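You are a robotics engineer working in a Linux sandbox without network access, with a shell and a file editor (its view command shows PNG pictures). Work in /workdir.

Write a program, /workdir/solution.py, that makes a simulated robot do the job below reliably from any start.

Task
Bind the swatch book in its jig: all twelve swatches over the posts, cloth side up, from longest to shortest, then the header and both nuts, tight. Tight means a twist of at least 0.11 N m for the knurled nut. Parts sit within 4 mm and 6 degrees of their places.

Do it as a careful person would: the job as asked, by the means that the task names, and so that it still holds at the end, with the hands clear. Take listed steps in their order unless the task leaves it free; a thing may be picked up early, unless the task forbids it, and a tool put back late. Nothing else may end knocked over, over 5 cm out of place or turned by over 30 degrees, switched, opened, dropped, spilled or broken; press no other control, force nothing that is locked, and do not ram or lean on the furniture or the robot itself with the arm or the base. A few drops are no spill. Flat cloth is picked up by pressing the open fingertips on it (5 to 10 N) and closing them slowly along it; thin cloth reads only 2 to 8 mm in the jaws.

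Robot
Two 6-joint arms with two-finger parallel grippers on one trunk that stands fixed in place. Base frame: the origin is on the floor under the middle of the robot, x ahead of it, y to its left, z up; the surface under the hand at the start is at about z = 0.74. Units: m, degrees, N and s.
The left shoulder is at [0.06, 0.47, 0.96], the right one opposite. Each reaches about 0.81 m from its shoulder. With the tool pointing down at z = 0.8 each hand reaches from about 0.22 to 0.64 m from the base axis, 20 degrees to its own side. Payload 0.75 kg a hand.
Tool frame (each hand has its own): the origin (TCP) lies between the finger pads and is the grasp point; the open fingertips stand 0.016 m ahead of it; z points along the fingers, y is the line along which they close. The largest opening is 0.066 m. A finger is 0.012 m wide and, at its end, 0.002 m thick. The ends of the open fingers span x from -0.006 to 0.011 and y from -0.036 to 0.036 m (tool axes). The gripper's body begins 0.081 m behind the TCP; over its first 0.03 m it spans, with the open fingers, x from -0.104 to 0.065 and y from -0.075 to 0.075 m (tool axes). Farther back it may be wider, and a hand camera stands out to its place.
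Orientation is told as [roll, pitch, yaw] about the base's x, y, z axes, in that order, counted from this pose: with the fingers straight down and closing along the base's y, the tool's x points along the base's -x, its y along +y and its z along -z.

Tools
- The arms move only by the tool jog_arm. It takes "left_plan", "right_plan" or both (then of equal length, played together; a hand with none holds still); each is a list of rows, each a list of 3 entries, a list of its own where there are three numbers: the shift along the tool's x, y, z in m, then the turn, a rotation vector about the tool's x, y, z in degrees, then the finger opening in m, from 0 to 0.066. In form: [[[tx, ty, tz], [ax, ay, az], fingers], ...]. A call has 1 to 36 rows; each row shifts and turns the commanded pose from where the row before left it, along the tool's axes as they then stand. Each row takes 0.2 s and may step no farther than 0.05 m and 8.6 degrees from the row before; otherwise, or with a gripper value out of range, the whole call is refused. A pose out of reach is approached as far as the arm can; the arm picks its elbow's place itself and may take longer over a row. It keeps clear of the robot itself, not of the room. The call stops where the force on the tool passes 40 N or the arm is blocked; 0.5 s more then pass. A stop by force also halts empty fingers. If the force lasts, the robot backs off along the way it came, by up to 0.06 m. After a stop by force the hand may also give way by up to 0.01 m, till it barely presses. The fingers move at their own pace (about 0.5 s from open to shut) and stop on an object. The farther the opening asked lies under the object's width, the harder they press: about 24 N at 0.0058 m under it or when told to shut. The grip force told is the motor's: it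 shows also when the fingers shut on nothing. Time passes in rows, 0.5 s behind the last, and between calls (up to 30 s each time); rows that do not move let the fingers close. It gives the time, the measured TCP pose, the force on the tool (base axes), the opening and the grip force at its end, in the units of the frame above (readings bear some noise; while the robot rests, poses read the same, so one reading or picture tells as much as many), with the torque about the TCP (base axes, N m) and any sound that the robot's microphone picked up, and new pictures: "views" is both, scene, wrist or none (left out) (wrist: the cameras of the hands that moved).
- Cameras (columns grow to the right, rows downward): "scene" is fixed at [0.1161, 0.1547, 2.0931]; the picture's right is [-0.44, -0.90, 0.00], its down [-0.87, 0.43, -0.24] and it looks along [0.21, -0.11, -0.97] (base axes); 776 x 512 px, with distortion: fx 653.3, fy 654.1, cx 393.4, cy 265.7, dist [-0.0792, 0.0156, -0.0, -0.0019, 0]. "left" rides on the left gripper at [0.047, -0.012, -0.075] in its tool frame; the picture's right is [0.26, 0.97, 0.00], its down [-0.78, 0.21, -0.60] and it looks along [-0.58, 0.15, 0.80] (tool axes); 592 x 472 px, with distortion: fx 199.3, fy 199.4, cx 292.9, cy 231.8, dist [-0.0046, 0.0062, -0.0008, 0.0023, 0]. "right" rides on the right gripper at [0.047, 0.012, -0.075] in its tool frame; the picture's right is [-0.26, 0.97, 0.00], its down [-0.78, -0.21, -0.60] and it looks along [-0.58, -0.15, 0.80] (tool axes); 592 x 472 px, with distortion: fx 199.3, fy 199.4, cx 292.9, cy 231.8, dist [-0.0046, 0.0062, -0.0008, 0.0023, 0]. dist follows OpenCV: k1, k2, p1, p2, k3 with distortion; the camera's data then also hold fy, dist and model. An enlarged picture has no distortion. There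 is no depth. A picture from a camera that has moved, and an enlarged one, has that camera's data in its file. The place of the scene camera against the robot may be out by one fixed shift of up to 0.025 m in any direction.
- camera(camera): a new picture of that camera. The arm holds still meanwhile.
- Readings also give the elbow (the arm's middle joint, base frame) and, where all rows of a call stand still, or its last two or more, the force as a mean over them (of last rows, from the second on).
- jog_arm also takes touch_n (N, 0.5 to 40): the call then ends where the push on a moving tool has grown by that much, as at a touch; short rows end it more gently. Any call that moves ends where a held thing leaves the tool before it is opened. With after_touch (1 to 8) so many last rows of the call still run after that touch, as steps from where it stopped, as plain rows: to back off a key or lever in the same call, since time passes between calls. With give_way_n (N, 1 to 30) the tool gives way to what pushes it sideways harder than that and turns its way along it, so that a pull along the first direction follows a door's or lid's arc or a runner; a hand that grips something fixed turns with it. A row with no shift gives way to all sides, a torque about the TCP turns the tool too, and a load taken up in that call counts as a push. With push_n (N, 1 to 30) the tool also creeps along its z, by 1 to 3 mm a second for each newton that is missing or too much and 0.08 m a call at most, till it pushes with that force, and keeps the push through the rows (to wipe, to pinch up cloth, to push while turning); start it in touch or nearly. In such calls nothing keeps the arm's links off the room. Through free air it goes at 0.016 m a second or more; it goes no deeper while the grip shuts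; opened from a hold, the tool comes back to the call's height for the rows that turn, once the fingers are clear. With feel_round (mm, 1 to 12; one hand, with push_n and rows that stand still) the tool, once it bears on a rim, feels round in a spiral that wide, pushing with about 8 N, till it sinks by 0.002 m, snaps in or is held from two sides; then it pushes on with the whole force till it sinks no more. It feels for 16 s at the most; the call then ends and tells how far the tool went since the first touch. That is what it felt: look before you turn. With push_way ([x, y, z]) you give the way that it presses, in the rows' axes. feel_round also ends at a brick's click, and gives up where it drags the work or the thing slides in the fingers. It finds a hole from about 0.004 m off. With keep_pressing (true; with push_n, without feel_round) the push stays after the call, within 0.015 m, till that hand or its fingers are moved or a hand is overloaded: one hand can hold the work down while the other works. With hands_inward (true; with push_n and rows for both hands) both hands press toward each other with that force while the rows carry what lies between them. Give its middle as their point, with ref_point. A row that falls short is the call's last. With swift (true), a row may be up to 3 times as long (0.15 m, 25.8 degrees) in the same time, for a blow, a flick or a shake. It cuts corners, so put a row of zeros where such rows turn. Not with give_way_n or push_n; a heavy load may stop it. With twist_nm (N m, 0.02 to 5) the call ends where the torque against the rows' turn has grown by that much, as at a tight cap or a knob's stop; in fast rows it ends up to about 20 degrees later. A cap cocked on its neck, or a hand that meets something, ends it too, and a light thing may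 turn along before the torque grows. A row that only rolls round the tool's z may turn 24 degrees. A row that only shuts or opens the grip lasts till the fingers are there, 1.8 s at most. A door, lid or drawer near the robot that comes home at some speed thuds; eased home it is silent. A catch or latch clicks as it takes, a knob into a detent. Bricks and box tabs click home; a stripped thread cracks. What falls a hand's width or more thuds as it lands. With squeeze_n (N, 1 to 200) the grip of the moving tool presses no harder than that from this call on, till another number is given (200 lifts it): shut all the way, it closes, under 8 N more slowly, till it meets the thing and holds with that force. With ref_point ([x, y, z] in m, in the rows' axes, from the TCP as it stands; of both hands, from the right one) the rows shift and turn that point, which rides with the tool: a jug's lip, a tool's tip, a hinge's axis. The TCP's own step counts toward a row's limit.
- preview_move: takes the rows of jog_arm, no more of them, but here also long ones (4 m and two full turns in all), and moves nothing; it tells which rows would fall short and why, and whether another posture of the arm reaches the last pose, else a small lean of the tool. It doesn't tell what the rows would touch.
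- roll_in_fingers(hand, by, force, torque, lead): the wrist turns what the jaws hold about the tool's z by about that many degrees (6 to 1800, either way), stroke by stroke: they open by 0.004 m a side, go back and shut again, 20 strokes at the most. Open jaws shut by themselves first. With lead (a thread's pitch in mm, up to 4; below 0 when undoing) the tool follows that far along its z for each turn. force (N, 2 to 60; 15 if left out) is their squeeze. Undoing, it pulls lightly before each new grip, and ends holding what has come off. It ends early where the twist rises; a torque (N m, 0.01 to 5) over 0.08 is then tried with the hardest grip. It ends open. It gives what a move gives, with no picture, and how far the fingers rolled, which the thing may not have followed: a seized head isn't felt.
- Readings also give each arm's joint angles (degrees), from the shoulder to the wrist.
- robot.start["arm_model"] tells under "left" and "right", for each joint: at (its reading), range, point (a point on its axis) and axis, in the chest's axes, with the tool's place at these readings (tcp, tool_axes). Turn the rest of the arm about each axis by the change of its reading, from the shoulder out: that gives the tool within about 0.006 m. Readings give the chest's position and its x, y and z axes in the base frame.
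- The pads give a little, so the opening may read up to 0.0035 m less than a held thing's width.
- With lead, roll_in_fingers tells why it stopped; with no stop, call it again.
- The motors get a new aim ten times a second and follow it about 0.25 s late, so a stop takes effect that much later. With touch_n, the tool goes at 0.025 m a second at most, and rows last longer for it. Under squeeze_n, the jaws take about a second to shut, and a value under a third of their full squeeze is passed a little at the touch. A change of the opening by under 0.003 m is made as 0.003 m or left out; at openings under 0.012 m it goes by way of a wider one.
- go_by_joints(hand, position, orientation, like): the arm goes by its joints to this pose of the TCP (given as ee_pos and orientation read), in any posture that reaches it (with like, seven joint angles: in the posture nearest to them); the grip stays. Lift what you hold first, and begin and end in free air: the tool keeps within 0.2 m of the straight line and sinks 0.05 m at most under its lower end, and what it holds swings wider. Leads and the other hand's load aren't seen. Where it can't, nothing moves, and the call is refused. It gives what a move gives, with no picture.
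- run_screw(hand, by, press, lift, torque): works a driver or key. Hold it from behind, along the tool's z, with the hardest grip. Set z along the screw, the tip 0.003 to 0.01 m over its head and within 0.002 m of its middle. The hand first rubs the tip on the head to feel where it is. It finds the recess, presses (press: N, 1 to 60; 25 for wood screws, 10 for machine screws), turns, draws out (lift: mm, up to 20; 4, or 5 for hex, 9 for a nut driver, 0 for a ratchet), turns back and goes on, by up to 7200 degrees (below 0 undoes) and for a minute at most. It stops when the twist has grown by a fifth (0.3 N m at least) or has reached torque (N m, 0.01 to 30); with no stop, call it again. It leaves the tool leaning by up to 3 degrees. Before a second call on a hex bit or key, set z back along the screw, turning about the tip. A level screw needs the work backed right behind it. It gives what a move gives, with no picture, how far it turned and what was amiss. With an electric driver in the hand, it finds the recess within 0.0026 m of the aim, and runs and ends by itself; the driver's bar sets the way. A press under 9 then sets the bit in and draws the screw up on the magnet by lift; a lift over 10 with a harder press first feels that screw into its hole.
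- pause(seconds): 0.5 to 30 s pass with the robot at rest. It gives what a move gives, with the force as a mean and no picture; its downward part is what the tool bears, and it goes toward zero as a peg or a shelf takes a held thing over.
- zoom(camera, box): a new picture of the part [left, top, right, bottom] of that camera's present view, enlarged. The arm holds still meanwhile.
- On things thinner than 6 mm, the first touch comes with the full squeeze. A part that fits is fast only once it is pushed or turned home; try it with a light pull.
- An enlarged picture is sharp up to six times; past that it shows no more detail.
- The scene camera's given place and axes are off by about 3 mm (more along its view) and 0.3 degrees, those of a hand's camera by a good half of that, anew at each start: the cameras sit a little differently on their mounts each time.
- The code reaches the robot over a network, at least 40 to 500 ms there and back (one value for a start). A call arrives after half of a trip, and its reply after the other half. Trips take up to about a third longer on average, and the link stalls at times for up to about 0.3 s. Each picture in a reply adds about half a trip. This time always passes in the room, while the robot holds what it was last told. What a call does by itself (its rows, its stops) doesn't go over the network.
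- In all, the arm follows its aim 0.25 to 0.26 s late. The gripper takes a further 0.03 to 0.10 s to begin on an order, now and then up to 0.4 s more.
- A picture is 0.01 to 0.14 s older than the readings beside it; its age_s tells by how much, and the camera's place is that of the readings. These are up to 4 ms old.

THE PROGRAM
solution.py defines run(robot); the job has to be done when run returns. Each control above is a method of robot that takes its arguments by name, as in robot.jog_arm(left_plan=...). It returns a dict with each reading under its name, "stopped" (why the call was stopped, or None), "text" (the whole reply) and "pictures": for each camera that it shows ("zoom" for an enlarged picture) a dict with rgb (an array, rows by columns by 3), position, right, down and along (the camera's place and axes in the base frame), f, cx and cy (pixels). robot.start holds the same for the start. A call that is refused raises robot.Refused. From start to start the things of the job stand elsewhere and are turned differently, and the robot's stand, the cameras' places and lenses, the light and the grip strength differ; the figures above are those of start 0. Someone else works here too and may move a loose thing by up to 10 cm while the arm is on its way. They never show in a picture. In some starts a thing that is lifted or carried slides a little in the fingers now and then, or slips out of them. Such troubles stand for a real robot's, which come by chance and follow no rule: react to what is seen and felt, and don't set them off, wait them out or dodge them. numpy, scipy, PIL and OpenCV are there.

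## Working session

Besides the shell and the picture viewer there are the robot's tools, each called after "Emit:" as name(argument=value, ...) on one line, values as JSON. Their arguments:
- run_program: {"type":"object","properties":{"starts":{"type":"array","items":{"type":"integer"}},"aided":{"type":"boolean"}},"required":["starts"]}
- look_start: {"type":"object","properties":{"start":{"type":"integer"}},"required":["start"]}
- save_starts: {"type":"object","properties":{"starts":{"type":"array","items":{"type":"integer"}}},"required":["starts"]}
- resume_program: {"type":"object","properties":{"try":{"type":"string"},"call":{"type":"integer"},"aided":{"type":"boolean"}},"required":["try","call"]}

Start 0 reads:
time: 0.0
left_ee_pos: [0.278, 0.0791, 1.0557]
left_orientation: [0.9, 0.4, -0.3]
left_force: [-0.4, 0.5, 0.3]
left_ft_torque: [-0.02, 0.02, -0.01]
left_gripper_width: 0.0659
left_finger_force: 0.0
left_joint angles: [60.9, 18.7, 0.0, 65.5, 0.0, 96.8, 60.6]
left_elbow: [0.1341, 0.337, 1.2251]
right_ee_pos: [0.3909, -0.2679, 1.0091]
right_orientation: [-0.5, 0.7, 0.2]
right_force: [0.1, 0.2, -0.3]
right_ft_torque: [0.0, -0.01, -0.01]
right_gripper_width: 0.0659
right_finger_force: 0.1
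right_joint angles: [31.5, 6.6, 0.0, 91.5, -0.1, 82.7, 31.3]
right_elbow: [0.14, -0.4211, 1.251]
chest position: [0.0, -0.0, 0.9602]
chest axes: [[1.0, 0.0, 0.0], [0.0, 1.0, 0.0], [0.0, 0.0, 1.0]]
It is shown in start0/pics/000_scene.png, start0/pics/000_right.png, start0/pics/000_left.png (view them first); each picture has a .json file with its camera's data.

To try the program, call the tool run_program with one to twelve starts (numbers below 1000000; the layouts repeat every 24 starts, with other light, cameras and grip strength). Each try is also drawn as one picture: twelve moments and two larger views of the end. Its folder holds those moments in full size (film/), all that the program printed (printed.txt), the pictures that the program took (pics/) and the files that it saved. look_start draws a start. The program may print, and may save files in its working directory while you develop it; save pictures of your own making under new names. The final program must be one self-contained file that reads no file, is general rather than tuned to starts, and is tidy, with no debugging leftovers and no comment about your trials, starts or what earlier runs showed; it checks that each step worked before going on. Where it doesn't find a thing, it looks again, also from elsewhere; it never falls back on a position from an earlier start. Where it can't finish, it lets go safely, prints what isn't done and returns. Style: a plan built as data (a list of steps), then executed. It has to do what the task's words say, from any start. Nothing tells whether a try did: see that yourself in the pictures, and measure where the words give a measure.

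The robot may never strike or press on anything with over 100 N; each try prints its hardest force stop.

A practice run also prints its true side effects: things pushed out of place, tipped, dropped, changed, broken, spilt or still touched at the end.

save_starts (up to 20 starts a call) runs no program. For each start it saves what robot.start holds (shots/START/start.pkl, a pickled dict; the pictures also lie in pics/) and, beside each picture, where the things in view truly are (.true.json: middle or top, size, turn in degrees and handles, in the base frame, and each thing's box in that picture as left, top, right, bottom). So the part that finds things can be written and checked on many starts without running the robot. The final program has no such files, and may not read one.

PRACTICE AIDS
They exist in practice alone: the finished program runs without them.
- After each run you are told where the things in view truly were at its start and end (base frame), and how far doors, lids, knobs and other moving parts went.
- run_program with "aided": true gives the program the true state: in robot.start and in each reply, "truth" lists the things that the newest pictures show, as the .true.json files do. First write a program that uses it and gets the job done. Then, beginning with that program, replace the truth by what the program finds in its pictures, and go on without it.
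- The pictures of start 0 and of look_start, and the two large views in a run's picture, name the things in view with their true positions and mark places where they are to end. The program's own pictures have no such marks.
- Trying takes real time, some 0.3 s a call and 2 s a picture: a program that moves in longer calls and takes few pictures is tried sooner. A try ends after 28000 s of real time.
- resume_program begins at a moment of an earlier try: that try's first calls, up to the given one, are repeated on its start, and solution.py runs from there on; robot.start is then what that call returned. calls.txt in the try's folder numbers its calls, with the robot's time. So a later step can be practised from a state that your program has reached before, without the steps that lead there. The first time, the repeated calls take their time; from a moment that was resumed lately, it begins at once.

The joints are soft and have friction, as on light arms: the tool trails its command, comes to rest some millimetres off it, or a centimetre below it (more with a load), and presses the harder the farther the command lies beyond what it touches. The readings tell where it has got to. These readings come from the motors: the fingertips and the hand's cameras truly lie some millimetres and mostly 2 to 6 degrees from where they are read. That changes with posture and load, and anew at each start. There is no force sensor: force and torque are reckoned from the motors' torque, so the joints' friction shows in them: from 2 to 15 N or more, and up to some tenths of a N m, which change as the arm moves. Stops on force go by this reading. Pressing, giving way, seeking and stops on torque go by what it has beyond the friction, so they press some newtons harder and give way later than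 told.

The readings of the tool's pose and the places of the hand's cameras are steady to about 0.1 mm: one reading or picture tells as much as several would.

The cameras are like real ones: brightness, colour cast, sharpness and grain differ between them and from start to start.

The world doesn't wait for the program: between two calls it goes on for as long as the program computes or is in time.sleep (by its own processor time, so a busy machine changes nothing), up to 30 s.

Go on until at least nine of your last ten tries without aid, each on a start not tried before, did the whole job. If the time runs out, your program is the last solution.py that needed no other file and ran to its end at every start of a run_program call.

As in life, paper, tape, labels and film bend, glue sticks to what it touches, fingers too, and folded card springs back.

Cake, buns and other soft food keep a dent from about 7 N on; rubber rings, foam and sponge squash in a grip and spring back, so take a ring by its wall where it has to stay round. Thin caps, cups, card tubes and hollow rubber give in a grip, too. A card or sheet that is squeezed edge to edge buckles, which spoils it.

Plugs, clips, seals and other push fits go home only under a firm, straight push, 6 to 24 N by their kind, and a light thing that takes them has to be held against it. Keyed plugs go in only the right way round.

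```bash
cd /workdir; ls -laR . | head -50; cat start0/pics/*.json; nproc; free -g; python3 -c "import cv2, scipy, numpy; print(cv2.__version__, scipy.__version__, numpy.__version__)"
```

```text
.:
total 16
drwxr-xr-x  4 agent agent 4096 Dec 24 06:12 .
drwxr-xr-x 22 root  root  4096 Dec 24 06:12 ..
drwxr-xr-x  2 agent agent 4096 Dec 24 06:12 pics
drwxr-xr-x  3 agent agent 4096 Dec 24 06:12 start0

./pics:
total 8
drwxr-xr-x 2 agent agent 4096 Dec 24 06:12 .
drwxr-xr-x 4 agent agent 4096 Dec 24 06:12 ..

./start0:
total 12
drwxr-xr-x 3 agent agent 4096 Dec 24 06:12 .
drwxr-xr-x 4 agent agent 4096 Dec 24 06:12 ..
drwxr-xr-x 2 agent agent 4096 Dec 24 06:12 pics

./start0/pics:
total 1352
drwxr-xr-x 2 agent agent   4096 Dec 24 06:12 .
drwxr-xr-x 3 agent agent   4096 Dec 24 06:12 ..
-rw-r--r-- 1 agent agent    274 Jan  1  1970 000_left.json
-rw-r--r-- 1 agent agent 425905 Jan  1  1970 000_left.png
-rw-r--r-- 1 agent agent    279 Jan  1  1970 000_right.json
-rw-r--r-- 1 agent agent 417340 Jan  1  1970 000_right.png
-rw-r--r-- 1 agent agent    276 Jan  1  1970 000_scene.json
-rw-r--r-- 1 agent agent 520052 Jan  1  1970 000_scene.png
{"position": [0.2309, 0.065, 1.1313], "right": [-0.2519, 0.9676, 0.018], "down": [0.7801, 0.1919, 0.5956], "along": [0.5728, 0.164, -0.8031], "f": 199.3, "cx": 292.9, "cy": 231.8, "fy": 199.4, "dist": [-0.0046, 0.0062, -0.0008, 0.0023, 0], "model": "radial", "age_s": 0.092}{"position": [0.3442, -0.2551, 1.0843], "right": [0.2527, 0.9675, -0.0092], "down": [0.7827, -0.1988, 0.5899], "along": [0.5689, -0.1563, -0.8074], "f": 199.3, "cx": 292.9, "cy": 231.8, "fy": 199.4, "dist": [-0.0046, 0.0062, -0.0008, 0.0023, 0], "model": "radial", "age_s": 0.11}{"position": [0.1161, 0.1547, 2.0931], "right": [-0.4442, -0.8959, 0.0], "down": [-0.8703, 0.4315, -0.2373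], "along": [0.2126, -0.1054, -0.9714], "f": 653.3, "cx": 393.4, "cy": 265.7, "fy": 654.1, "dist": [-0.0792, 0.0156, -0.0, -0.0019, 0], "model": "radial", "age_s": 0.096}2
               total        used        free      shared  buff/cache   available
Mem:               3           0           3           0           0           3
Swap:              0           0           0
4.12.0 1.16.1 2.3.5
```

View /workdir/start0/pics/000_scene.png

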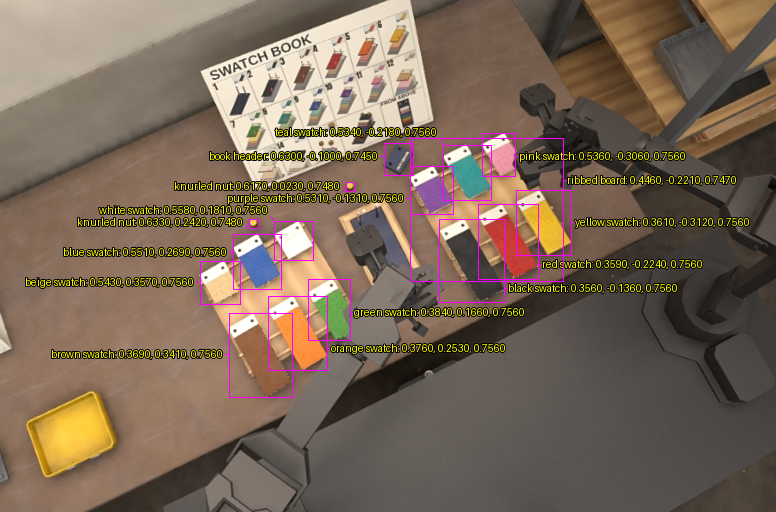

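View /workdir/start0/pics/000_left.png

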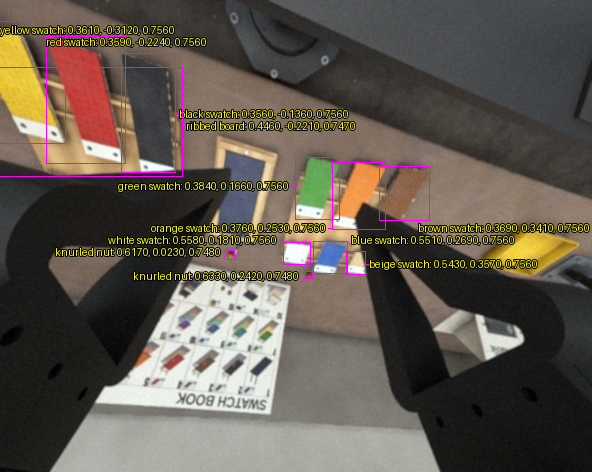

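View /workdir/start0/pics/000_right.png

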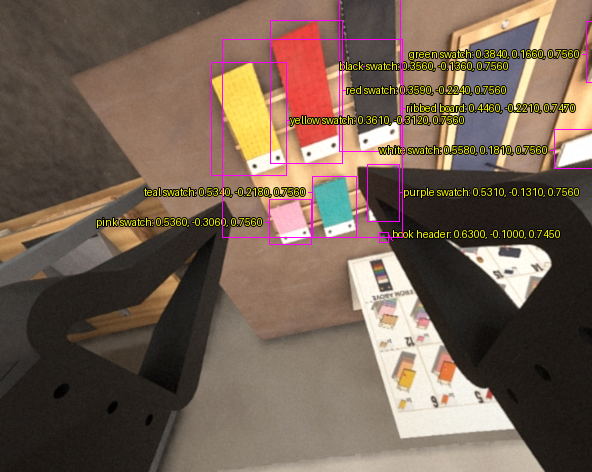

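Emit:
save_starts(starts=[0,1,2,3,4,5,6,7,8,9,10,11,12,13,14,15,16,17,18,19])

```text
shots/0: start.pkl, pics/000_scene.true.json, pics/000_right.true.json, pics/000_left.true.json
shots/1: start.pkl, pics/000_scene.true.json, pics/000_right.true.json, pics/000_left.true.json
shots/2: start.pkl, pics/000_scene.true.json, pics/000_right.true.json, pics/000_left.true.json
shots/3: start.pkl, pics/000_scene.true.json, pics/000_right.true.json, pics/000_left.true.json
shots/4: start.pkl, pics/000_scene.true.json, pics/000_right.true.json, pics/000_left.true.json
shots/5: start.pkl, pics/000_scene.true.json, pics/000_right.true.json, pics/000_left.true.json
shots/6: start.pkl, pics/000_scene.true.json, pics/000_right.true.json, pics/000_left.true.json
shots/7: start.pkl, pics/000_scene.true.json, pics/000_right.true.json, pics/000_left.true.json
shots/8: start.pkl, pics/000_scene.true.json, pics/000_right.true.json, pics/000_left.true.json
shots/9: start.pkl, pics/000_scene.true.json, pics/000_right.true.json, pics/000_left.true.json
shots/10: start.pkl, pics/000_scene.true.json, pics/000_right.true.json, pics/000_left.true.json
shots/11: start.pkl, pics/000_scene.true.json, pics/000_right.true.json, pics/000_left.true.json
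shots/12: start.pkl, pics/000_scene.true.json, pics/000_right.true.json, pics/000_left.true.json
shots/13: start.pkl, pics/000_scene.true.json, pics/000_right.true.json, pics/000_left.true.json
shots/14: start.pkl, pics/000_scene.true.json, pics/000_right.true.json, pics/000_left.true.json
shots/15: start.pkl, pics/000_scene.true.json, pics/000_right.true.json, pics/000_left.true.json
shots/16: start.pkl, pics/000_scene.true.json, pics/000_right.true.json, pics/000_left.true.json
shots/17: start.pkl, pics/000_scene.true.json, pics/000_right.true.json, pics/000_left.true.json
shots/18: start.pkl, pics/000_scene.true.json, pics/000_right.true.json, pics/000_left.true.json
shots/19: start.pkl, pics/000_scene.true.json, pics/000_right.true.json, pics/000_left.true.json
```

Emit:
save_starts(starts=[20,21,22,23])

```text
shots/20: start.pkl, pics/000_scene.true.json, pics/000_right.true.json, pics/000_left.true.json
shots/21: start.pkl, pics/000_scene.true.json, pics/000_right.true.json, pics/000_left.true.json
shots/22: start.pkl, pics/000_scene.true.json, pics/000_right.true.json, pics/000_left.true.json
shots/23: start.pkl, pics/000_scene.true.json, pics/000_right.true.json, pics/000_left.true.json
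```

```bash
cd /workdir; ls shots/0 shots/0/pics; cat shots/0/pics/000_scene.true.json; python3 -c "
import pickle
d=pickle.load(open('shots/0/start.pkl','rb'))
for k,v in d.items():
    if k=='pictures':
        for c,p in v.items(): print(c,{a:(b if a!='rgb' else b.shape) for a,b in p.items()})
    else: print(k,repr(v))
"
```

```text
shots/0:
pics
start.pkl

shots/0/pics:
000_left.json
000_left.png
000_left.true.json
000_right.json
000_right.png
000_right.true.json
000_scene.json
000_scene.png
000_scene.true.json
{"time_s": 0.0, "things": [{"name": "black swatch", "centre": [0.356, -0.136, 0.756], "size": [0.058, 0.172, 0.005], "yaw": -88.0, "tilt": 0, "foot_top_z": [0.754, 0.759], "box": [439, 219, 504, 302]}, {"name": "brown swatch", "centre": [0.369, 0.341, 0.756], "size": [0.058, 0.162, 0.005], "yaw": -85.0, "tilt": 0, "foot_top_z": [0.754, 0.759], "box": [229, 313, 292, 397]}, {"name": "red swatch", "centre": [0.359, -0.224, 0.756], "size": [0.058, 0.152, 0.005], "yaw": -88.0, "tilt": 0, "foot_top_z": [0.754, 0.759], "box": [478, 204, 538, 279]}, {"name": "orange swatch", "centre": [0.376, 0.253, 0.756], "size": [0.058, 0.142, 0.005], "yaw": -85.0, "tilt": 0, "foot_top_z": [0.754, 0.759], "box": [268, 296, 327, 370]}, {"name": "yellow swatch", "centre": [0.361, -0.312, 0.756], "size": [0.058, 0.132, 0.005], "yaw": -88.0, "tilt": 0, "foot_top_z": [0.754, 0.759], "box": [516, 190, 571, 255]}, {"name": "green swatch", "centre": [0.384, 0.166, 0.756], "size": [0.058, 0.122, 0.005], "yaw": -85.0, "tilt": 0, "foot_top_z": [0.754, 0.759], "box": [308, 279, 350, 340]}, {"name": "teal swatch", "centre": [0.534, -0.218, 0.756], "size": [0.058, 0.112, 0.005], "yaw": -88.0, "tilt": 0, "foot_top_z": [0.754, 0.759], "box": [443, 145, 491, 200]}, {"name": "blue swatch", "centre":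 [0.551, 0.269, 0.756], "size": [0.058, 0.102, 0.005], "yaw": -85.0, "tilt": 0, "foot_top_z": [0.754, 0.759], "box": [233, 234, 281, 289]}, {"name": "purple swatch", "centre": [0.531, -0.131, 0.756], "size": [0.058, 0.092, 0.005], "yaw": -88.0, "tilt": 0, "foot_top_z": [0.754, 0.759], "box": [410, 166, 453, 214]}, {"name": "pink swatch", "centre": [0.536, -0.306, 0.756], "size": [0.058, 0.082, 0.005], "yaw": -88.0, "tilt": 0, "foot_top_z": [0.754, 0.759], "box": [482, 133, 515, 176]}, {"name": "beige swatch", "centre": [0.543, 0.357, 0.756], "size": [0.058, 0.072, 0.005], "yaw": -85.0, "tilt": 0, "foot_top_z": [0.754, 0.759], "box": [200, 261, 240, 304]}, {"name": "white swatch", "centre": [0.558, 0.181, 0.756], "size": [0.058, 0.062, 0.005], "yaw": -85.0, "tilt": 0, "foot_top_z": [0.754, 0.759], "box": [274, 221, 313, 260]}, {"name": "book header", "centre": [0.63, -0.1, 0.745], "size": [0.058, 0.042, 0.01], "yaw": -56.0, "tilt": 0, "foot_top_z": [0.74, 0.75], "box": [384, 143, 413, 175]}, {"name": "knurled nut", "centre": [0.633, 0.242, 0.748], "size": [0.017, 0.016, 0.016], "yaw": -74.0, "tilt": 0, "foot_top_z": [0.74, 0.756], "box": [249, 219, 258, 228]}, {"name": "knurled nut", "centre": [0.617, 0.023, 0.748], "size": [0.017, 0.016, 0.016], "yaw": 77.0, "tilt": 0, "foot_top_z": [0.74, 0.756], "box": [346, 182, 354, 191]}, {"name": "ribbed board", "centre": [0.446, -0.221, 0.747], "size": [0.25, 0.236, 0.014], "yaw": -88.0, "tilt": 0, "foot_top_z": [0.74, 0.754], "box": [410, 138, 563, 281]}]}stopped None
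text 'time: 0.0\nleft_ee_pos: [0.278, 0.0791, 1.0557]\nleft_orientation: [0.9, 0.4, -0.3]\nleft_force: [-0.4, 0.5, 0.3]\nleft_ft_torque: [-0.02, 0.02, -0.01]\nleft_gripper_width: 0.0659\nleft_finger_force: 0.0\nleft_joint angles: [60.9, 18.7, 0.0, 65.5, 0.0, 96.8, 60.6]\nleft_elbow: [0.1341, 0.337, 1.2251]\nright_ee_pos: [0.3909, -0.2679, 1.0091]\nright_orientation: [-0.5, 0.7, 0.2]\nright_force: [0.1, 0.2, -0.3]\nright_ft_torque: [0.0, -0.01, -0.01]\nright_gripper_width: 0.0659\nright_finger_force: 0.1\nright_joint angles: [31.5, 6.6, 0.0, 91.5, -0.1, 82.7, 31.3]\nright_elbow: [0.14, -0.4211, 1.251]\nchest position: [0.0, -0.0, 0.9602]\nchest axes: [[1.0, 0.0, 0.0], [0.0, 1.0, 0.0], [0.0, 0.0, 1.0]]'
time 0.0
left_ee_pos [0.278, 0.0791, 1.0557]
left_orientation [0.9, 0.4, -0.3]
left_force [-0.4, 0.5, 0.3]
left_ft_torque [-0.02, 0.02, -0.01]
left_gripper_width 0.0659
left_finger_force 0.0
left_joint angles [60.9, 18.7, 0.0, 65.5, 0.0, 96.8, 60.6]
left_elbow [0.1341, 0.337, 1.2251]
right_ee_pos [0.3909, -0.2679, 1.0091]
right_orientation [-0.5, 0.7, 0.2]
right_force [0.1, 0.2, -0.3]
right_ft_torque [0.0, -0.01, -0.01]
right_gripper_width 0.0659
right_finger_force 0.1
right_joint angles [31.5, 6.6, 0.0, 91.5, -0.1, 82.7, 31.3]
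right_elbow [0.14, -0.4211, 1.251]
chest position [0.0, -0.0, 0.9602]
chest axes [[1.0, 0.0, 0.0], [0.0, 1.0, 0.0], [0.0, 0.0, 1.0]]
scene {'position': array([0.1161, 0.1547, 2.0931]), 'right': array([-0.4442, -0.8959,  0.    ]), 'down': array([-0.8703,  0.4315, -0.2373]), 'along': array([ 0.2126, -0.1054, -0.9714]), 'f': 653.3, 'cx': 393.4, 'cy': 265.7, 'fy': 654.1, 'dist': array([-0.0792,  0.0156, -0.    , -0.0019,  0.    ]), 'model': 'radial', 'age_s': 0.096, 'rgb': (512, 776, 3)}
right {'position': array([ 0.3442, -0.2551,  1.0843]), 'right': array([ 0.2527,  0.9675, -0.0092]), 'down': array([ 0.7827, -0.1988,  0.5899]), 'along': array([ 0.5689, -0.1563, -0.8074]), 'f': 199.3, 'cx': 292.9, 'cy': 231.8, 'fy': 199.4, 'dist': array([-0.0046,  0.0062, -0.0008,  0.0023,  0.    ]), 'model': 'radial', 'age_s': 0.11, 'rgb': (472, 592, 3)}
left {'position': array([0.2309, 0.065 , 1.1313]), 'right': array([-0.2519,  0.9676,  0.018 ]), 'down': array([0.7801, 0.1919, 0.5956]), 'along': array([ 0.5728,  0.164 , -0.8031]), 'f': 199.3, 'cx': 292.9, 'cy': 231.8, 'fy': 199.4, 'dist': array([-0.0046,  0.0062, -0.0008,  0.0023,  0.    ]), 'model': 'radial', 'age_s': 0.092, 'rgb': (472, 592, 3)}
arm_model {'left': {'at': [60.87, 18.66, 0.0, 65.52, -0.03, 96.78, 60.56], 'range': [[-175.0, 175.0], [-104.0, 70.0], [0.0, 0.0], [2.0, 178.0], [-175.0, 175.0], [-105.0, 126.0], [-175.0, 175.0]], 'point': [[0.06, 0.47, -0.0481], [0.06, 0.47, 0.0], [0.06, 0.47, 0.0], [0.1342, 0.3369, 0.2652], [0.231, 0.1631, 0.2855], [0.2794, 0.0762, 0.2956], [0.2786, 0.0777, 0.1909]], 'axis': [[0.0, 0.0, -1.0], [0.8736, 0.4867, 0.0], [0.0, 0.0, 0.0], [0.8736, 0.4867, 0.0], [-0.4842, 0.8691, -0.1014], [0.8735, 0.4868, 0.0005], [0.0077, -0.0149, 0.9999]], 'slides': [False, False, False, False, False, False, False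], 'tcp': [0.278, 0.0791, 0.0959], 'tool_axes': [[-1.0, 0.0046, 0.007], [0.0047, 0.9999, 0.0149], [-0.0069, 0.0149, -0.9999]]}, 'right': {'at': [31.46, 6.63, 0.0, 91.5, -0.07, 82.74, 31.25], 'range': [[-175.0, 175.0], [-104.0, 70.0], [0.0, 0.0], [2.0, 178.0], [-175.0, 175.0], [-105.0, 126.0], [-175.0, 175.0]], 'point': [[0.06, -0.47, -0.048], [0.06, -0.47, 0.0], [0.06, -0.47, 0.0], [0.14, -0.4211, 0.2911], [0.3089, -0.3177, 0.2629], [0.3933, -0.266, 0.2487], [0.392, -0.267, 0.144]], 'axis': [[0.0, 0.0, 1.0], [-0.522, 0.853, 0.0], [0.0, 0.0, 0.0], [-0.522, 0.853, 0.0], [0.8444, 0.5167, -0.1413], [-0.5221, 0.8529, -0.0012], [-0.0123, -0.0089, -0.9999]], 'slides': [False, False, False, False, False, False, False], 'tcp': [0.3909, -0.2678, 0.049], 'tool_axes': [[-0.9999, -0.003, 0.0115], [-0.0031, 1.0, -0.0089], [-0.0115, -0.0089, -0.9999]]}}
```

```bash
cd /workdir; python3 -c "
import json
for s in range(24):
    print('---',s)
    T={}
    for c in ['scene','left','right']:
        for t in json.load(open(f'shots/{s}/pics/000_{c}.true.json'))['things']:
            T[(t['name'],tuple(t['centre']))]=t
    out=[]
    for t in T.values():
        out.append(f\"{t['name'].replace(' swatch','')}{t['centre'][:2]} L{t['size'][1]} y{t['yaw']:.0f}\"+(f\" tilt{t['tilt']}\" if t['tilt'] else '')+(str({k:v for k,v in t.items() if k not in ['name','centre','size','yaw','tilt','foot_top_z','box']}) if len(t)>7 else ''))
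    if s<5: print('; '.join(out))
    else: print('; '.join(o for o in out if any(k in o for k in ['nut','header','board','jig','post'])), len(out))
"
python3 -c "
from PIL import Image
ims=[Image.open(f'/workdir/shots/{s}/pics/000_scene.png') for s in range(24)]
print([i.size for i in ims])
for k in range(2):
    W=Image.new('RGB',(776*3//3*3*2//3,512*4*2//3))
    for j in range(12):
        W.paste(ims[k*12+j].resize((517,341)),((j%3)*517,(j//3)*341))
    W.save(f'/tmp/m{k}.png')
"
```

```text
--- 0
black[0.356, -0.136] L0.172 y-88; brown[0.369, 0.341] L0.162 y-85; red[0.359, -0.224] L0.152 y-88; orange[0.376, 0.253] L0.142 y-85; yellow[0.361, -0.312] L0.132 y-88; green[0.384, 0.166] L0.122 y-85; teal[0.534, -0.218] L0.112 y-88; blue[0.551, 0.269] L0.102 y-85; purple[0.531, -0.131] L0.092 y-88; pink[0.536, -0.306] L0.082 y-88; beige[0.543, 0.357] L0.072 y-85; white[0.558, 0.181] L0.062 y-85; book header[0.63, -0.1] L0.042 y-56; knurled nut[0.633, 0.242] L0.016 y-74; knurled nut[0.617, 0.023] L0.016 y77; ribbed board[0.446, -0.221] L0.236 y-88
--- 1
black[0.346, -0.02] L0.172 y-89; brown[0.363, 0.43] L0.162 y-101; red[0.347, -0.108] L0.152 y-89; orange[0.346, 0.343] L0.142 y-101; yellow[0.348, -0.196] L0.132 y-89; green[0.329, 0.257] L0.122 y-101; teal[0.522, -0.107] L0.112 y-89; blue[0.518, 0.31] L0.102 y-101; purple[0.521, -0.019] L0.092 y-89; pink[0.523, -0.195] L0.082 y-89; beige[0.535, 0.396] L0.072 y-101; white[0.501, 0.224] L0.062 y-101; book header[0.242, 0.123] L0.042 y-149; knurled nut[0.298, 0.056] L0.016 y30; knurled nut[0.623, 0.375] L0.016 y-79; ribbed board[0.432, 0.327] L0.236 y-101
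--- 2
black[0.35, -0.115] L0.172 y-92; brown[0.362, 0.346] L0.162 y-84; red[0.347, -0.203] L0.152 y-92; orange[0.372, 0.259] L0.142 y-84; yellow[0.343, -0.291] L0.132 y-92; green[0.382, 0.171] L0.122 y-84; teal[0.522, -0.21] L0.112 y-92; blue[0.546, 0.278] L0.102 y-84; purple[0.525, -0.122] L0.092 y-92; pink[0.518, -0.298] L0.082 y-92; beige[0.536, 0.366] L0.072 y-84; white[0.556, 0.191] L0.062 y-84; book header[0.314, 0.065] L0.042 y-88; knurled nut[0.639, -0.028] L0.016 y80; knurled nut[0.645, 0.076] L0.016 y55; ribbed board[0.434, -0.206] L0.236 y-92
--- 3
black[0.361, -0.116] L0.172 y-69; brown[0.38, 0.373] L0.162 y-92; red[0.392, -0.199] L0.152 y-69; orange[0.377, 0.285] L0.142 y-92; yellow[0.423, -0.281] L0.132 y-69; green[0.375, 0.197] L0.122 y-92; teal[0.556, -0.137] L0.112 y-69; blue[0.552, 0.28] L0.102 y-92; purple[0.525, -0.055] L0.092 y-69; pink[0.587, -0.22] L0.082 y-69; beige[0.555, 0.368] L0.072 y-92; white[0.55, 0.192] L0.062 y-92; book header[0.292, 0.124] L0.042 y-144; knurled nut[0.664, -0.113] L0.016 y-67; knurled nut[0.614, 0.091] L0.016 y-72; ribbed board[0.465, 0.282] L0.236 y-92
--- 4
black[0.334, -0.014] L0.172 y-83; brown[0.333, 0.451] L0.162 y-87; red[0.346, -0.101] L0.152 y-83; orange[0.337, 0.363] L0.142 y-87; yellow[0.357, -0.188] L0.132 y-83; green[0.342, 0.275] L0.122 y-87; teal[0.519, -0.078] L0.112 y-83; blue[0.512, 0.372] L0.102 y-87; purple[0.508, 0.009] L0.092 y-83; pink[0.531, -0.166] L0.082 y-83; beige[0.508, 0.46] L0.072 y-87; white[0.517, 0.284] L0.062 y-87; book header[0.241, 0.098] L0.042 y-47; knurled nut[0.607, -0.039] L0.016 y-112; knurled nut[0.56, 0.098] L0.016 y-177; ribbed board[0.432, -0.09] L0.236 y-83
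--- 5
book header[0.309, 0.069] L0.042 y103; knurled nut[0.647, -0.117] L0.016 y-154; knurled nut[0.627, 0.12] L0.016 y97; ribbed board[0.479, -0.214] L0.236 y-93 16
--- 6
book header[0.303, 0.038] L0.042 y132; knurled nut[0.574, 0.019] L0.016 y-156; knurled nut[0.613, 0.037] L0.016 y49 16
--- 7
book header[0.294, 0.011] L0.042 y99; knurled nut[0.669, 0.357] L0.016 y85; knurled nut[0.662, -0.212] L0.016 y-111; ribbed board[0.44, -0.199] L0.236 y-102 16
--- 8
book header[0.292, 0.177] L0.042 y91; knurled nut[0.665, 0.152] L0.016 y-171; knurled nut[0.494, 0.047] L0.016 y-39; ribbed board[0.442, -0.285] L0.236 y-107 16
--- 9
book header[0.343, 0.13] L0.042 y117; knurled nut[0.685, 0.161] L0.016 y55; knurled nut[0.638, 0.074] L0.016 y-107 16
--- 10
book header[0.36, 0.113] L0.042 y-110; knurled nut[0.625, 0.085] L0.016 y139; knurled nut[0.724, -0.189] L0.016 y-106; ribbed board[0.509, -0.143] L0.236 y-80 16
--- 11
book header[0.291, 0.154] L0.042 y-87; knurled nut[0.654, 0.24] L0.016 y106; knurled nut[0.642, -0.075] L0.016 y82 16
--- 12
book header[0.287, 0.128] L0.042 y84; knurled nut[0.612, 0.0] L0.016 y-176; knurled nut[0.687, -0.106] L0.016 y-111; ribbed board[0.432, -0.177] L0.236 y-100 16
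--- 13
book header[0.279, 0.114] L0.042 y113; knurled nut[0.677, -0.223] L0.016 y-42; knurled nut[0.639, -0.169] L0.016 y136 16
--- 14
book header[0.277, 0.047] L0.042 y-137; knurled nut[0.663, -0.07] L0.016 y39; knurled nut[0.647, -0.265] L0.016 y122; ribbed board[0.467, -0.242] L0.236 y-88 16
--- 15
book header[0.303, 0.19] L0.042 y144; knurled nut[0.598, 0.058] L0.016 y-85; knurled nut[0.559, 0.189] L0.016 y29; ribbed board[0.467, -0.131] L0.236 y-109 16
--- 16
book header[0.298, 0.006] L0.042 y-165; knurled nut[0.638, -0.202] L0.016 y-126; knurled nut[0.628, 0.198] L0.016 y-98 16
--- 17
book header[0.657, 0.172] L0.042 y-110; knurled nut[0.679, 0.091] L0.016 y4; knurled nut[0.58, 0.198] L0.016 y-42 16
--- 18
book header[0.241, -0.021] L0.042 y85; knurled nut[0.566, 0.027] L0.016 y-99; knurled nut[0.532, -0.023] L0.016 y32 16
--- 19
book header[0.248, 0.03] L0.042 y-178; knurled nut[0.598, -0.046] L0.016 y125; knurled nut[0.549, 0.058] L0.016 y16 16
--- 20
book header[0.301, 0.004] L0.042 y-25; knurled nut[0.603, -0.096] L0.016 y-131; knurled nut[0.623, -0.239] L0.016 y-158; ribbed board[0.446, -0.186] L0.236 y-84 16
--- 21
book header[0.294, 0.031] L0.042 y174; knurled nut[0.577, 0.1] L0.016 y164; knurled nut[0.664, -0.144] L0.016 y-20 16
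--- 22
book header[0.355, 0.125] L0.042 y124; knurled nut[0.715, -0.214] L0.016 y81; knurled nut[0.653, 0.107] L0.016 y50; ribbed board[0.489, -0.163] L0.236 y-87 16
--- 23
book header[0.358, 0.148] L0.042 y76; knurled nut[0.559, 0.519] L0.016 y137; knurled nut[0.632, 0.049] L0.016 y-135; ribbed board[0.495, 0.361] L0.236 y-93 16
[(776, 512), (776, 512), (776, 512), (776, 512), (776, 512), (776, 512), (776, 512), (776, 512), (776, 512), (776, 512), (776, 512), (776, 512), (776, 512), (776, 512), (776, 512), (776, 512), (776, 512), (776, 512), (776, 512), (776, 512), (776, 512), (776, 512), (776, 512), (776, 512)]
```

View /tmp/m0.png

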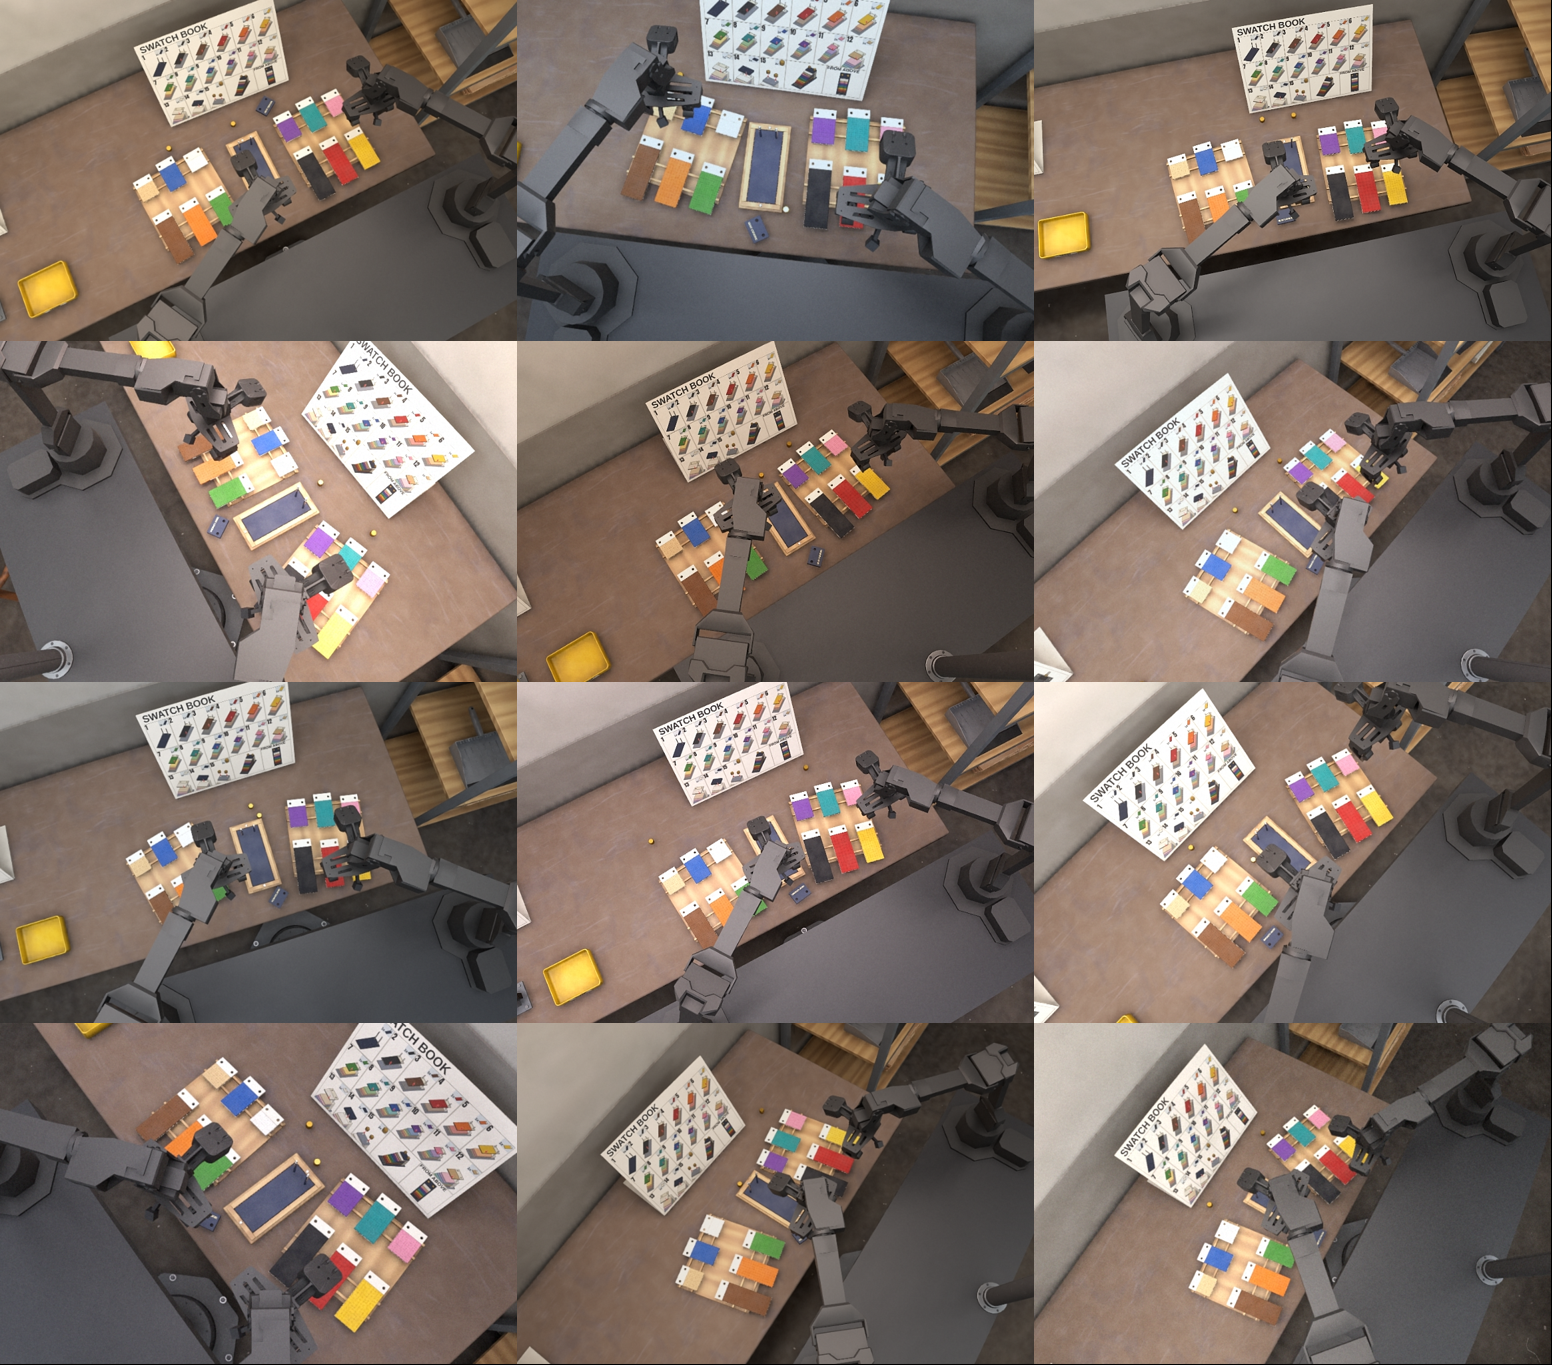

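```bash
cd /workdir; cat > solution.py <<'EOF'
import numpy as np
from PIL import Image
def run(robot):
    print([m for m in dir(robot) if not m.startswith('_')])
    s = robot.start
    print(s.keys())
    for t in s.get('truth', []): print(t)
    for i, box in enumerate([[720-400,60,420,150],[700-400,100,440,260],[740-400,20,540,180],[400,100,510,200],[380,130,560,260],[390,200,490,280],[370,290,440,350]]):
        pass
    for box in [[280,0,560,150],[290,80,410,150],[400,80,530,160],[320,170,440,330],[335,180,405,240],[335,310,400,370],[420,150,600,320]]:
        r = robot.zoom(camera='scene', box=box)
        print(r['text'])
        p = r['pictures']['zoom']
        print({k:(v if k!='rgb' else v.shape) for k,v in p.items()})
EOF
```

```text
(no output)
```

Emit:
run_program(starts=[1], aided=true)

```text
start 1: the program ran to its end; ended at 4 s after 7 calls; force stops 0; side effects: none; picture: runs/003_start1/film.png
truly, at the start (base frame, m): black swatch middle [0.346, -0.02, 0.756], turned -89.0 degrees; brown swatch middle [0.363, 0.43, 0.756], turned -101.0 degrees; red swatch middle [0.347, -0.108, 0.756], turned -89.0 degrees; orange swatch middle [0.346, 0.343, 0.756], turned -101.0 degrees; yellow swatch middle [0.348, -0.196, 0.756], turned -89.0 degrees; green swatch middle [0.329, 0.257, 0.756], turned -101.0 degrees; teal swatch middle [0.522, -0.107, 0.756], turned -89.0 degrees; blue swatch middle [0.518, 0.31, 0.756], turned -101.0 degrees; purple swatch middle [0.521, -0.019, 0.756], turned -89.0 degrees; pink swatch middle [0.523, -0.195, 0.756], turned -89.0 degrees; beige swatch middle [0.535, 0.396, 0.756], turned -101.0 degrees; white swatch middle [0.501, 0.224, 0.756], turned -101.0 degrees; book header middle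 [0.242, 0.123, 0.745], turned -149.0 degrees; knurled nut middle [0.298, 0.056, 0.748], turned 30.0 degrees; knurled nut middle [0.623, 0.375, 0.748], turned -79.0 degrees; ribbed board middle [0.432, 0.327, 0.747], turned -101.0 degrees
truly, at the end (base frame, m): black swatch middle [0.346, -0.02, 0.756], turned -89.0 degrees; brown swatch middle [0.363, 0.43, 0.756], turned -101.0 degrees; red swatch middle [0.347, -0.108, 0.756], turned -89.0 degrees; orange swatch middle [0.346, 0.343, 0.756], turned -101.0 degrees; yellow swatch middle [0.348, -0.196, 0.756], turned -89.0 degrees; green swatch middle [0.329, 0.257, 0.756], turned -101.0 degrees; teal swatch middle [0.522, -0.107, 0.756], turned -89.0 degrees; blue swatch middle [0.518, 0.31, 0.756], turned -101.0 degrees; purple swatch middle [0.521, -0.019, 0.756], turned -89.0 degrees; pink swatch middle [0.523, -0.195, 0.756], turned -89.0 degrees; beige swatch middle [0.535, 0.396, 0.756], turned -101.0 degrees; white swatch middle [0.501, 0.224, 0.756], turned -101.0 degrees; book header middle [0.242, 0.123, 0.745], turned -149.0 degrees; knurled nut middle [0.298, 0.056, 0.748], turned 30.0 degrees; knurled nut middle [0.623, 0.375, 0.748], turned -79.0 degrees; ribbed board middle [0.432, 0.327, 0.747], turned -101.0 degrees
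0.748], 'size': [0.017, 0.016, 0.016], 'yaw': 30.0, 'tilt': 0, 'foot_top_z': [0.74, 0.756]}
{'name': 'knurled nut', 'centre': [0.623, 0.375, 0.748], 'size': [0.017, 0.016, 0.016], 'yaw': -79.0, 'tilt': 0, 'foot_top_z': [0.74, 0.756]}
{'name': 'ribbed board', 'centre': [0.432, 0.327, 0.747], 'size': [0.25, 0.236, 0.014], 'yaw': -101.0, 'tilt': 0, 'foot_top_z': [0.74, 0.754]}
2.71 times; it has an f, cx and cy of its own
{'position': array([0.1911, 0.0691, 1.7643]), 'right': array([ 0.1126, -0.9936,  0.    ]), 'down': array([-0.9768, -0.1106, -0.1834]), 'along': array([ 0.1822,  0.0206, -0.983 ]), 'f': 1636.3, 'cx': 312.5, 'cy': 762.8, 'age_s': 0.096, 'rgb': (513, 776, 3)}
6.41 times; it has an f, cx and cy of its own
{'position': array([0.1911, 0.0691, 1.7643]), 'right': array([ 0.1126, -0.9936,  0.    ]), 'down': array([-0.9768, -0.1106, -0.1834]), 'along': array([ 0.1822,  0.0206, -0.983 ]), 'f': 3862.4, 'cx': 667.8, 'cy': 1227.4, 'age_s': 0.096, 'rgb': (513, 776, 3)}
5.89 times; it has an f, cx and cy of its own
{'position': array([0.1911, 0.0691, 1.7643]), 'right': array([ 0.1126, -0.9936,  0.    ]), 'down': array([-0.9768, -0.1106, -0.1834]), 'along': array([ 0.1822,  0.0206, -0.983 ]), 'f': 3548.4, 'cx': -39.4, 'cy': 1120.9, 'age_s': 0.096, 'rgb': (513, 776, 3)}
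3.20 times; it has an f, cx and cy of its own
{'position': array([0.1911, 0.0691, 1.7643]), 'right': array([ 0.1126, -0.9936,  0.    ]), 'down': array([-0.9768, -0.1106, -0.1834]), 'along': array([ 0.1822,  0.0206, -0.983 ]), 'f': 1930.6, 'cx': 430.8, 'cy': 306.8, 'age_s': 0.119, 'rgb': (513, 776, 3)}
8.53 times; it has an f, cx and cy of its own
{'position': array([0.1911, 0.0691, 1.7643]), 'right': array([ 0.1126, -0.9936,  0.    ]), 'down': array([-0.9768, -0.1106, -0.1834]), 'along': array([ 0.1822,  0.0206, -0.983 ]), 'f': 5140.8, 'cx': 587.5, 'cy': 731.6, 'age_s': 0.109, 'rgb': (513, 776, 3)}
8.52 times; it has an f, cx and cy of its own
{'position': array([0.1911, 0.0691, 1.7643]), 'right': array([ 0.1126, -0.9936,  0.    ]), 'down': array([-0.9768, -0.1106, -0.1834]), 'along': array([ 0.1822,  0.0206, -0.983 ]), 'f': 5133.3, 'cx': 608.5, 'cy': -377.0, 'age_s': 0.109, 'rgb': (513, 776, 3)}
2.98 times; it has an f, cx and cy of its own
{'position': array([0.1911, 0.0691, 1.7643]), 'right': array([ 0.1126, -0.9936,  0.    ]), 'down': array([-0.9768, -0.1106, -0.1834]), 'along': array([ 0.1822,  0.0206, -0.983 ]), 'f': 1797.5, 'cx': 35.7, 'cy': 349.3, 'age_s': 0.109, 'rgb': (513, 776, 3)}
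```

Emit:
look_start(start=1)

```text
time: 0.0
left_ee_pos: [0.439, 0.3053, 1.0004]
left_orientation: [0.4, 0.8, 0.0]
left_force: [-0.5, -0.1, 0.6]
left_ft_torque: [0.0, 0.0, 0.0]
left_gripper_width: 0.0661
left_finger_force: 0.0
left_joint angles: [23.5, 11.8, 0.0, 86.1, 0.0, 83.0, 23.4]
left_elbow: [0.17, 0.4219, 1.2411]
right_ee_pos: [0.2733, -0.0921, 1.0687]
right_orientation: [-0.8, 0.5, 0.1]
right_force: [0.1, 0.1, 0.3]
right_ft_torque: [-0.02, 0.02, 0.03]
right_gripper_width: 0.0661
right_finger_force: 0.0
right_joint angles: [60.5, 15.9, 0.0, 67.2, 0.1, 97.9, 60.4]
right_elbow: [0.129, -0.349, 1.2318]
chest position: [-0.0001, -0.0001, 0.96]
chest axes: [[1.0, 0.0004, 0.0], [-0.0004, 1.0, 0.0], [0.0, 0.0, 1.0]]
pictures: runs/004_start1/pics/000_scene.png, runs/004_start1/pics/000_right.png, runs/004_start1/pics/000_left.png
```

```bash
cd /workdir; ls -R runs/003_start1 | head -60; head -c 2500 runs/003_start1/printed.txt; cat runs/003_start1/calls.txt; python3 -c "
from PIL import Image
import glob
fs=sorted(glob.glob('/workdir/runs/003_start1/pics/*zoom*.png'))
print(fs)
W=Image.new('RGB',(776*2,513*3))
for j,f in enumerate(fs[1:]):
    W.paste(Image.open(f),((j%2)*776,(j//2)*513))
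W.save('/tmp/z.png')
"
```

```text
runs/003_start1:
calls.txt
film
film.png
pics
printed.txt
solution.py

runs/003_start1/film:
00_0s.png
01_0s.png
02_0s.png
03_0s.png
04_0s.png
05_0s.png
06_4s.png
07_4s.png
08_4s.png
09_4s.png
10_4s.png
11_4s.png

runs/003_start1/pics:
000_left.json
000_left.png
000_right.json
000_right.png
000_scene.json
000_scene.png
001_zoom.json
001_zoom.png
002_zoom.json
002_zoom.png
003_zoom.json
003_zoom.png
004_zoom.json
004_zoom.png
005_zoom.json
005_zoom.png
006_zoom.json
006_zoom.png
007_zoom.json
007_zoom.png
['Refused', 'start']
dict_keys(['stopped', 'text', 'time', 'left_ee_pos', 'left_orientation', 'left_force', 'left_ft_torque', 'left_gripper_width', 'left_finger_force', 'left_joint angles', 'left_elbow', 'right_ee_pos', 'right_orientation', 'right_force', 'right_ft_torque', 'right_gripper_width', 'right_finger_force', 'right_joint angles', 'right_elbow', 'chest position', 'chest axes', 'truth', 'pictures', 'arm_model'])
{'name': 'black swatch', 'centre': [0.346, -0.02, 0.756], 'size': [0.058, 0.172, 0.005], 'yaw': -89.0, 'tilt': 0, 'foot_top_z': [0.754, 0.759]}
{'name': 'brown swatch', 'centre': [0.363, 0.43, 0.756], 'size': [0.058, 0.162, 0.005], 'yaw': -101.0, 'tilt': 0, 'foot_top_z': [0.754, 0.759]}
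{'name': 'red swatch', 'centre': [0.347, -0.108, 0.756], 'size': [0.058, 0.152, 0.005], 'yaw': -89.0, 'tilt': 0, 'foot_top_z': [0.754, 0.759]}
{'name': 'orange swatch', 'centre': [0.346, 0.343, 0.756], 'size': [0.058, 0.142, 0.005], 'yaw': -101.0, 'tilt': 0, 'foot_top_z': [0.754, 0.759]}
{'name': 'yellow swatch', 'centre': [0.348, -0.196, 0.756], 'size': [0.058, 0.132, 0.005], 'yaw': -89.0, 'tilt': 0, 'foot_top_z': [0.754, 0.759]}
{'name': 'green swatch', 'centre': [0.329, 0.257, 0.756], 'size': [0.058, 0.122, 0.005], 'yaw': -101.0, 'tilt': 0, 'foot_top_z': [0.754, 0.759]}
{'name': 'teal swatch', 'centre': [0.522, -0.107, 0.756], 'size': [0.058, 0.112, 0.005], 'yaw': -89.0, 'tilt': 0, 'foot_top_z': [0.754, 0.759]}
{'name': 'blue swatch', 'centre': [0.518, 0.31, 0.756], 'size': [0.058, 0.102, 0.005], 'yaw': -101.0, 'tilt': 0, 'foot_top_z': [0.754, 0.759]}
{'name': 'purple swatch', 'centre': [0.521, -0.019, 0.756], 'size': [0.058, 0.092, 0.005], 'yaw': -89.0, 'tilt': 0, 'foot_top_z': [0.754, 0.759]}
{'name': 'pink swatch', 'centre': [0.523, -0.195, 0.756], 'size': [0.058, 0.082, 0.005], 'yaw': -89.0, 'tilt': 0, 'foot_top_z': [0.754, 0.759]}
{'name': 'beige swatch', 'centre': [0.535, 0.396, 0.756], 'size': [0.058, 0.072, 0.005], 'yaw': -101.0, 'tilt': 0, 'foot_top_z': [0.754, 0.759]}
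{'name': 'white swatch', 'centre': [0.501, 0.224, 0.756], 'size': [0.058, 0.062, 0.005], 'yaw': -101.0, 'tilt': 0, 'foot_top_z': [0.754, 0.759]}
{'name': 'book header', 'centre': [0.242, 0.123, 0.745], 'size': [0.058, 0.042, 0.01], 'yaw': -149.0, 'tilt': 0, 'foot_top_z': [0.74, 0.75]}
{'name': 'knurled nut', 'centre': [0.298, 0.056, 0.748], 'size': [0.017, 0.016, 0.016], 'yaw': 30.0, 'tilt': 0, 'foot_top_z': [0.74, 0.756]}
{'name': 'knurled nut', 'centre': [0.623, 0.375, 0.748], 's1 0.2 s zoom
2 0.7 s zoom
3 1.2 s zoom
4 1.7 s zoom
5 2.2 s zoom
6 2.7 s zoom
7 3.2 s zoom
['/workdir/runs/003_start1/pics/001_zoom.png', '/workdir/runs/003_start1/pics/002_zoom.png', '/workdir/runs/003_start1/pics/003_zoom.png', '/workdir/runs/003_start1/pics/004_zoom.png', '/workdir/runs/003_start1/pics/005_zoom.png', '/workdir/runs/003_start1/pics/006_zoom.png', '/workdir/runs/003_start1/pics/007_zoom.png']
```

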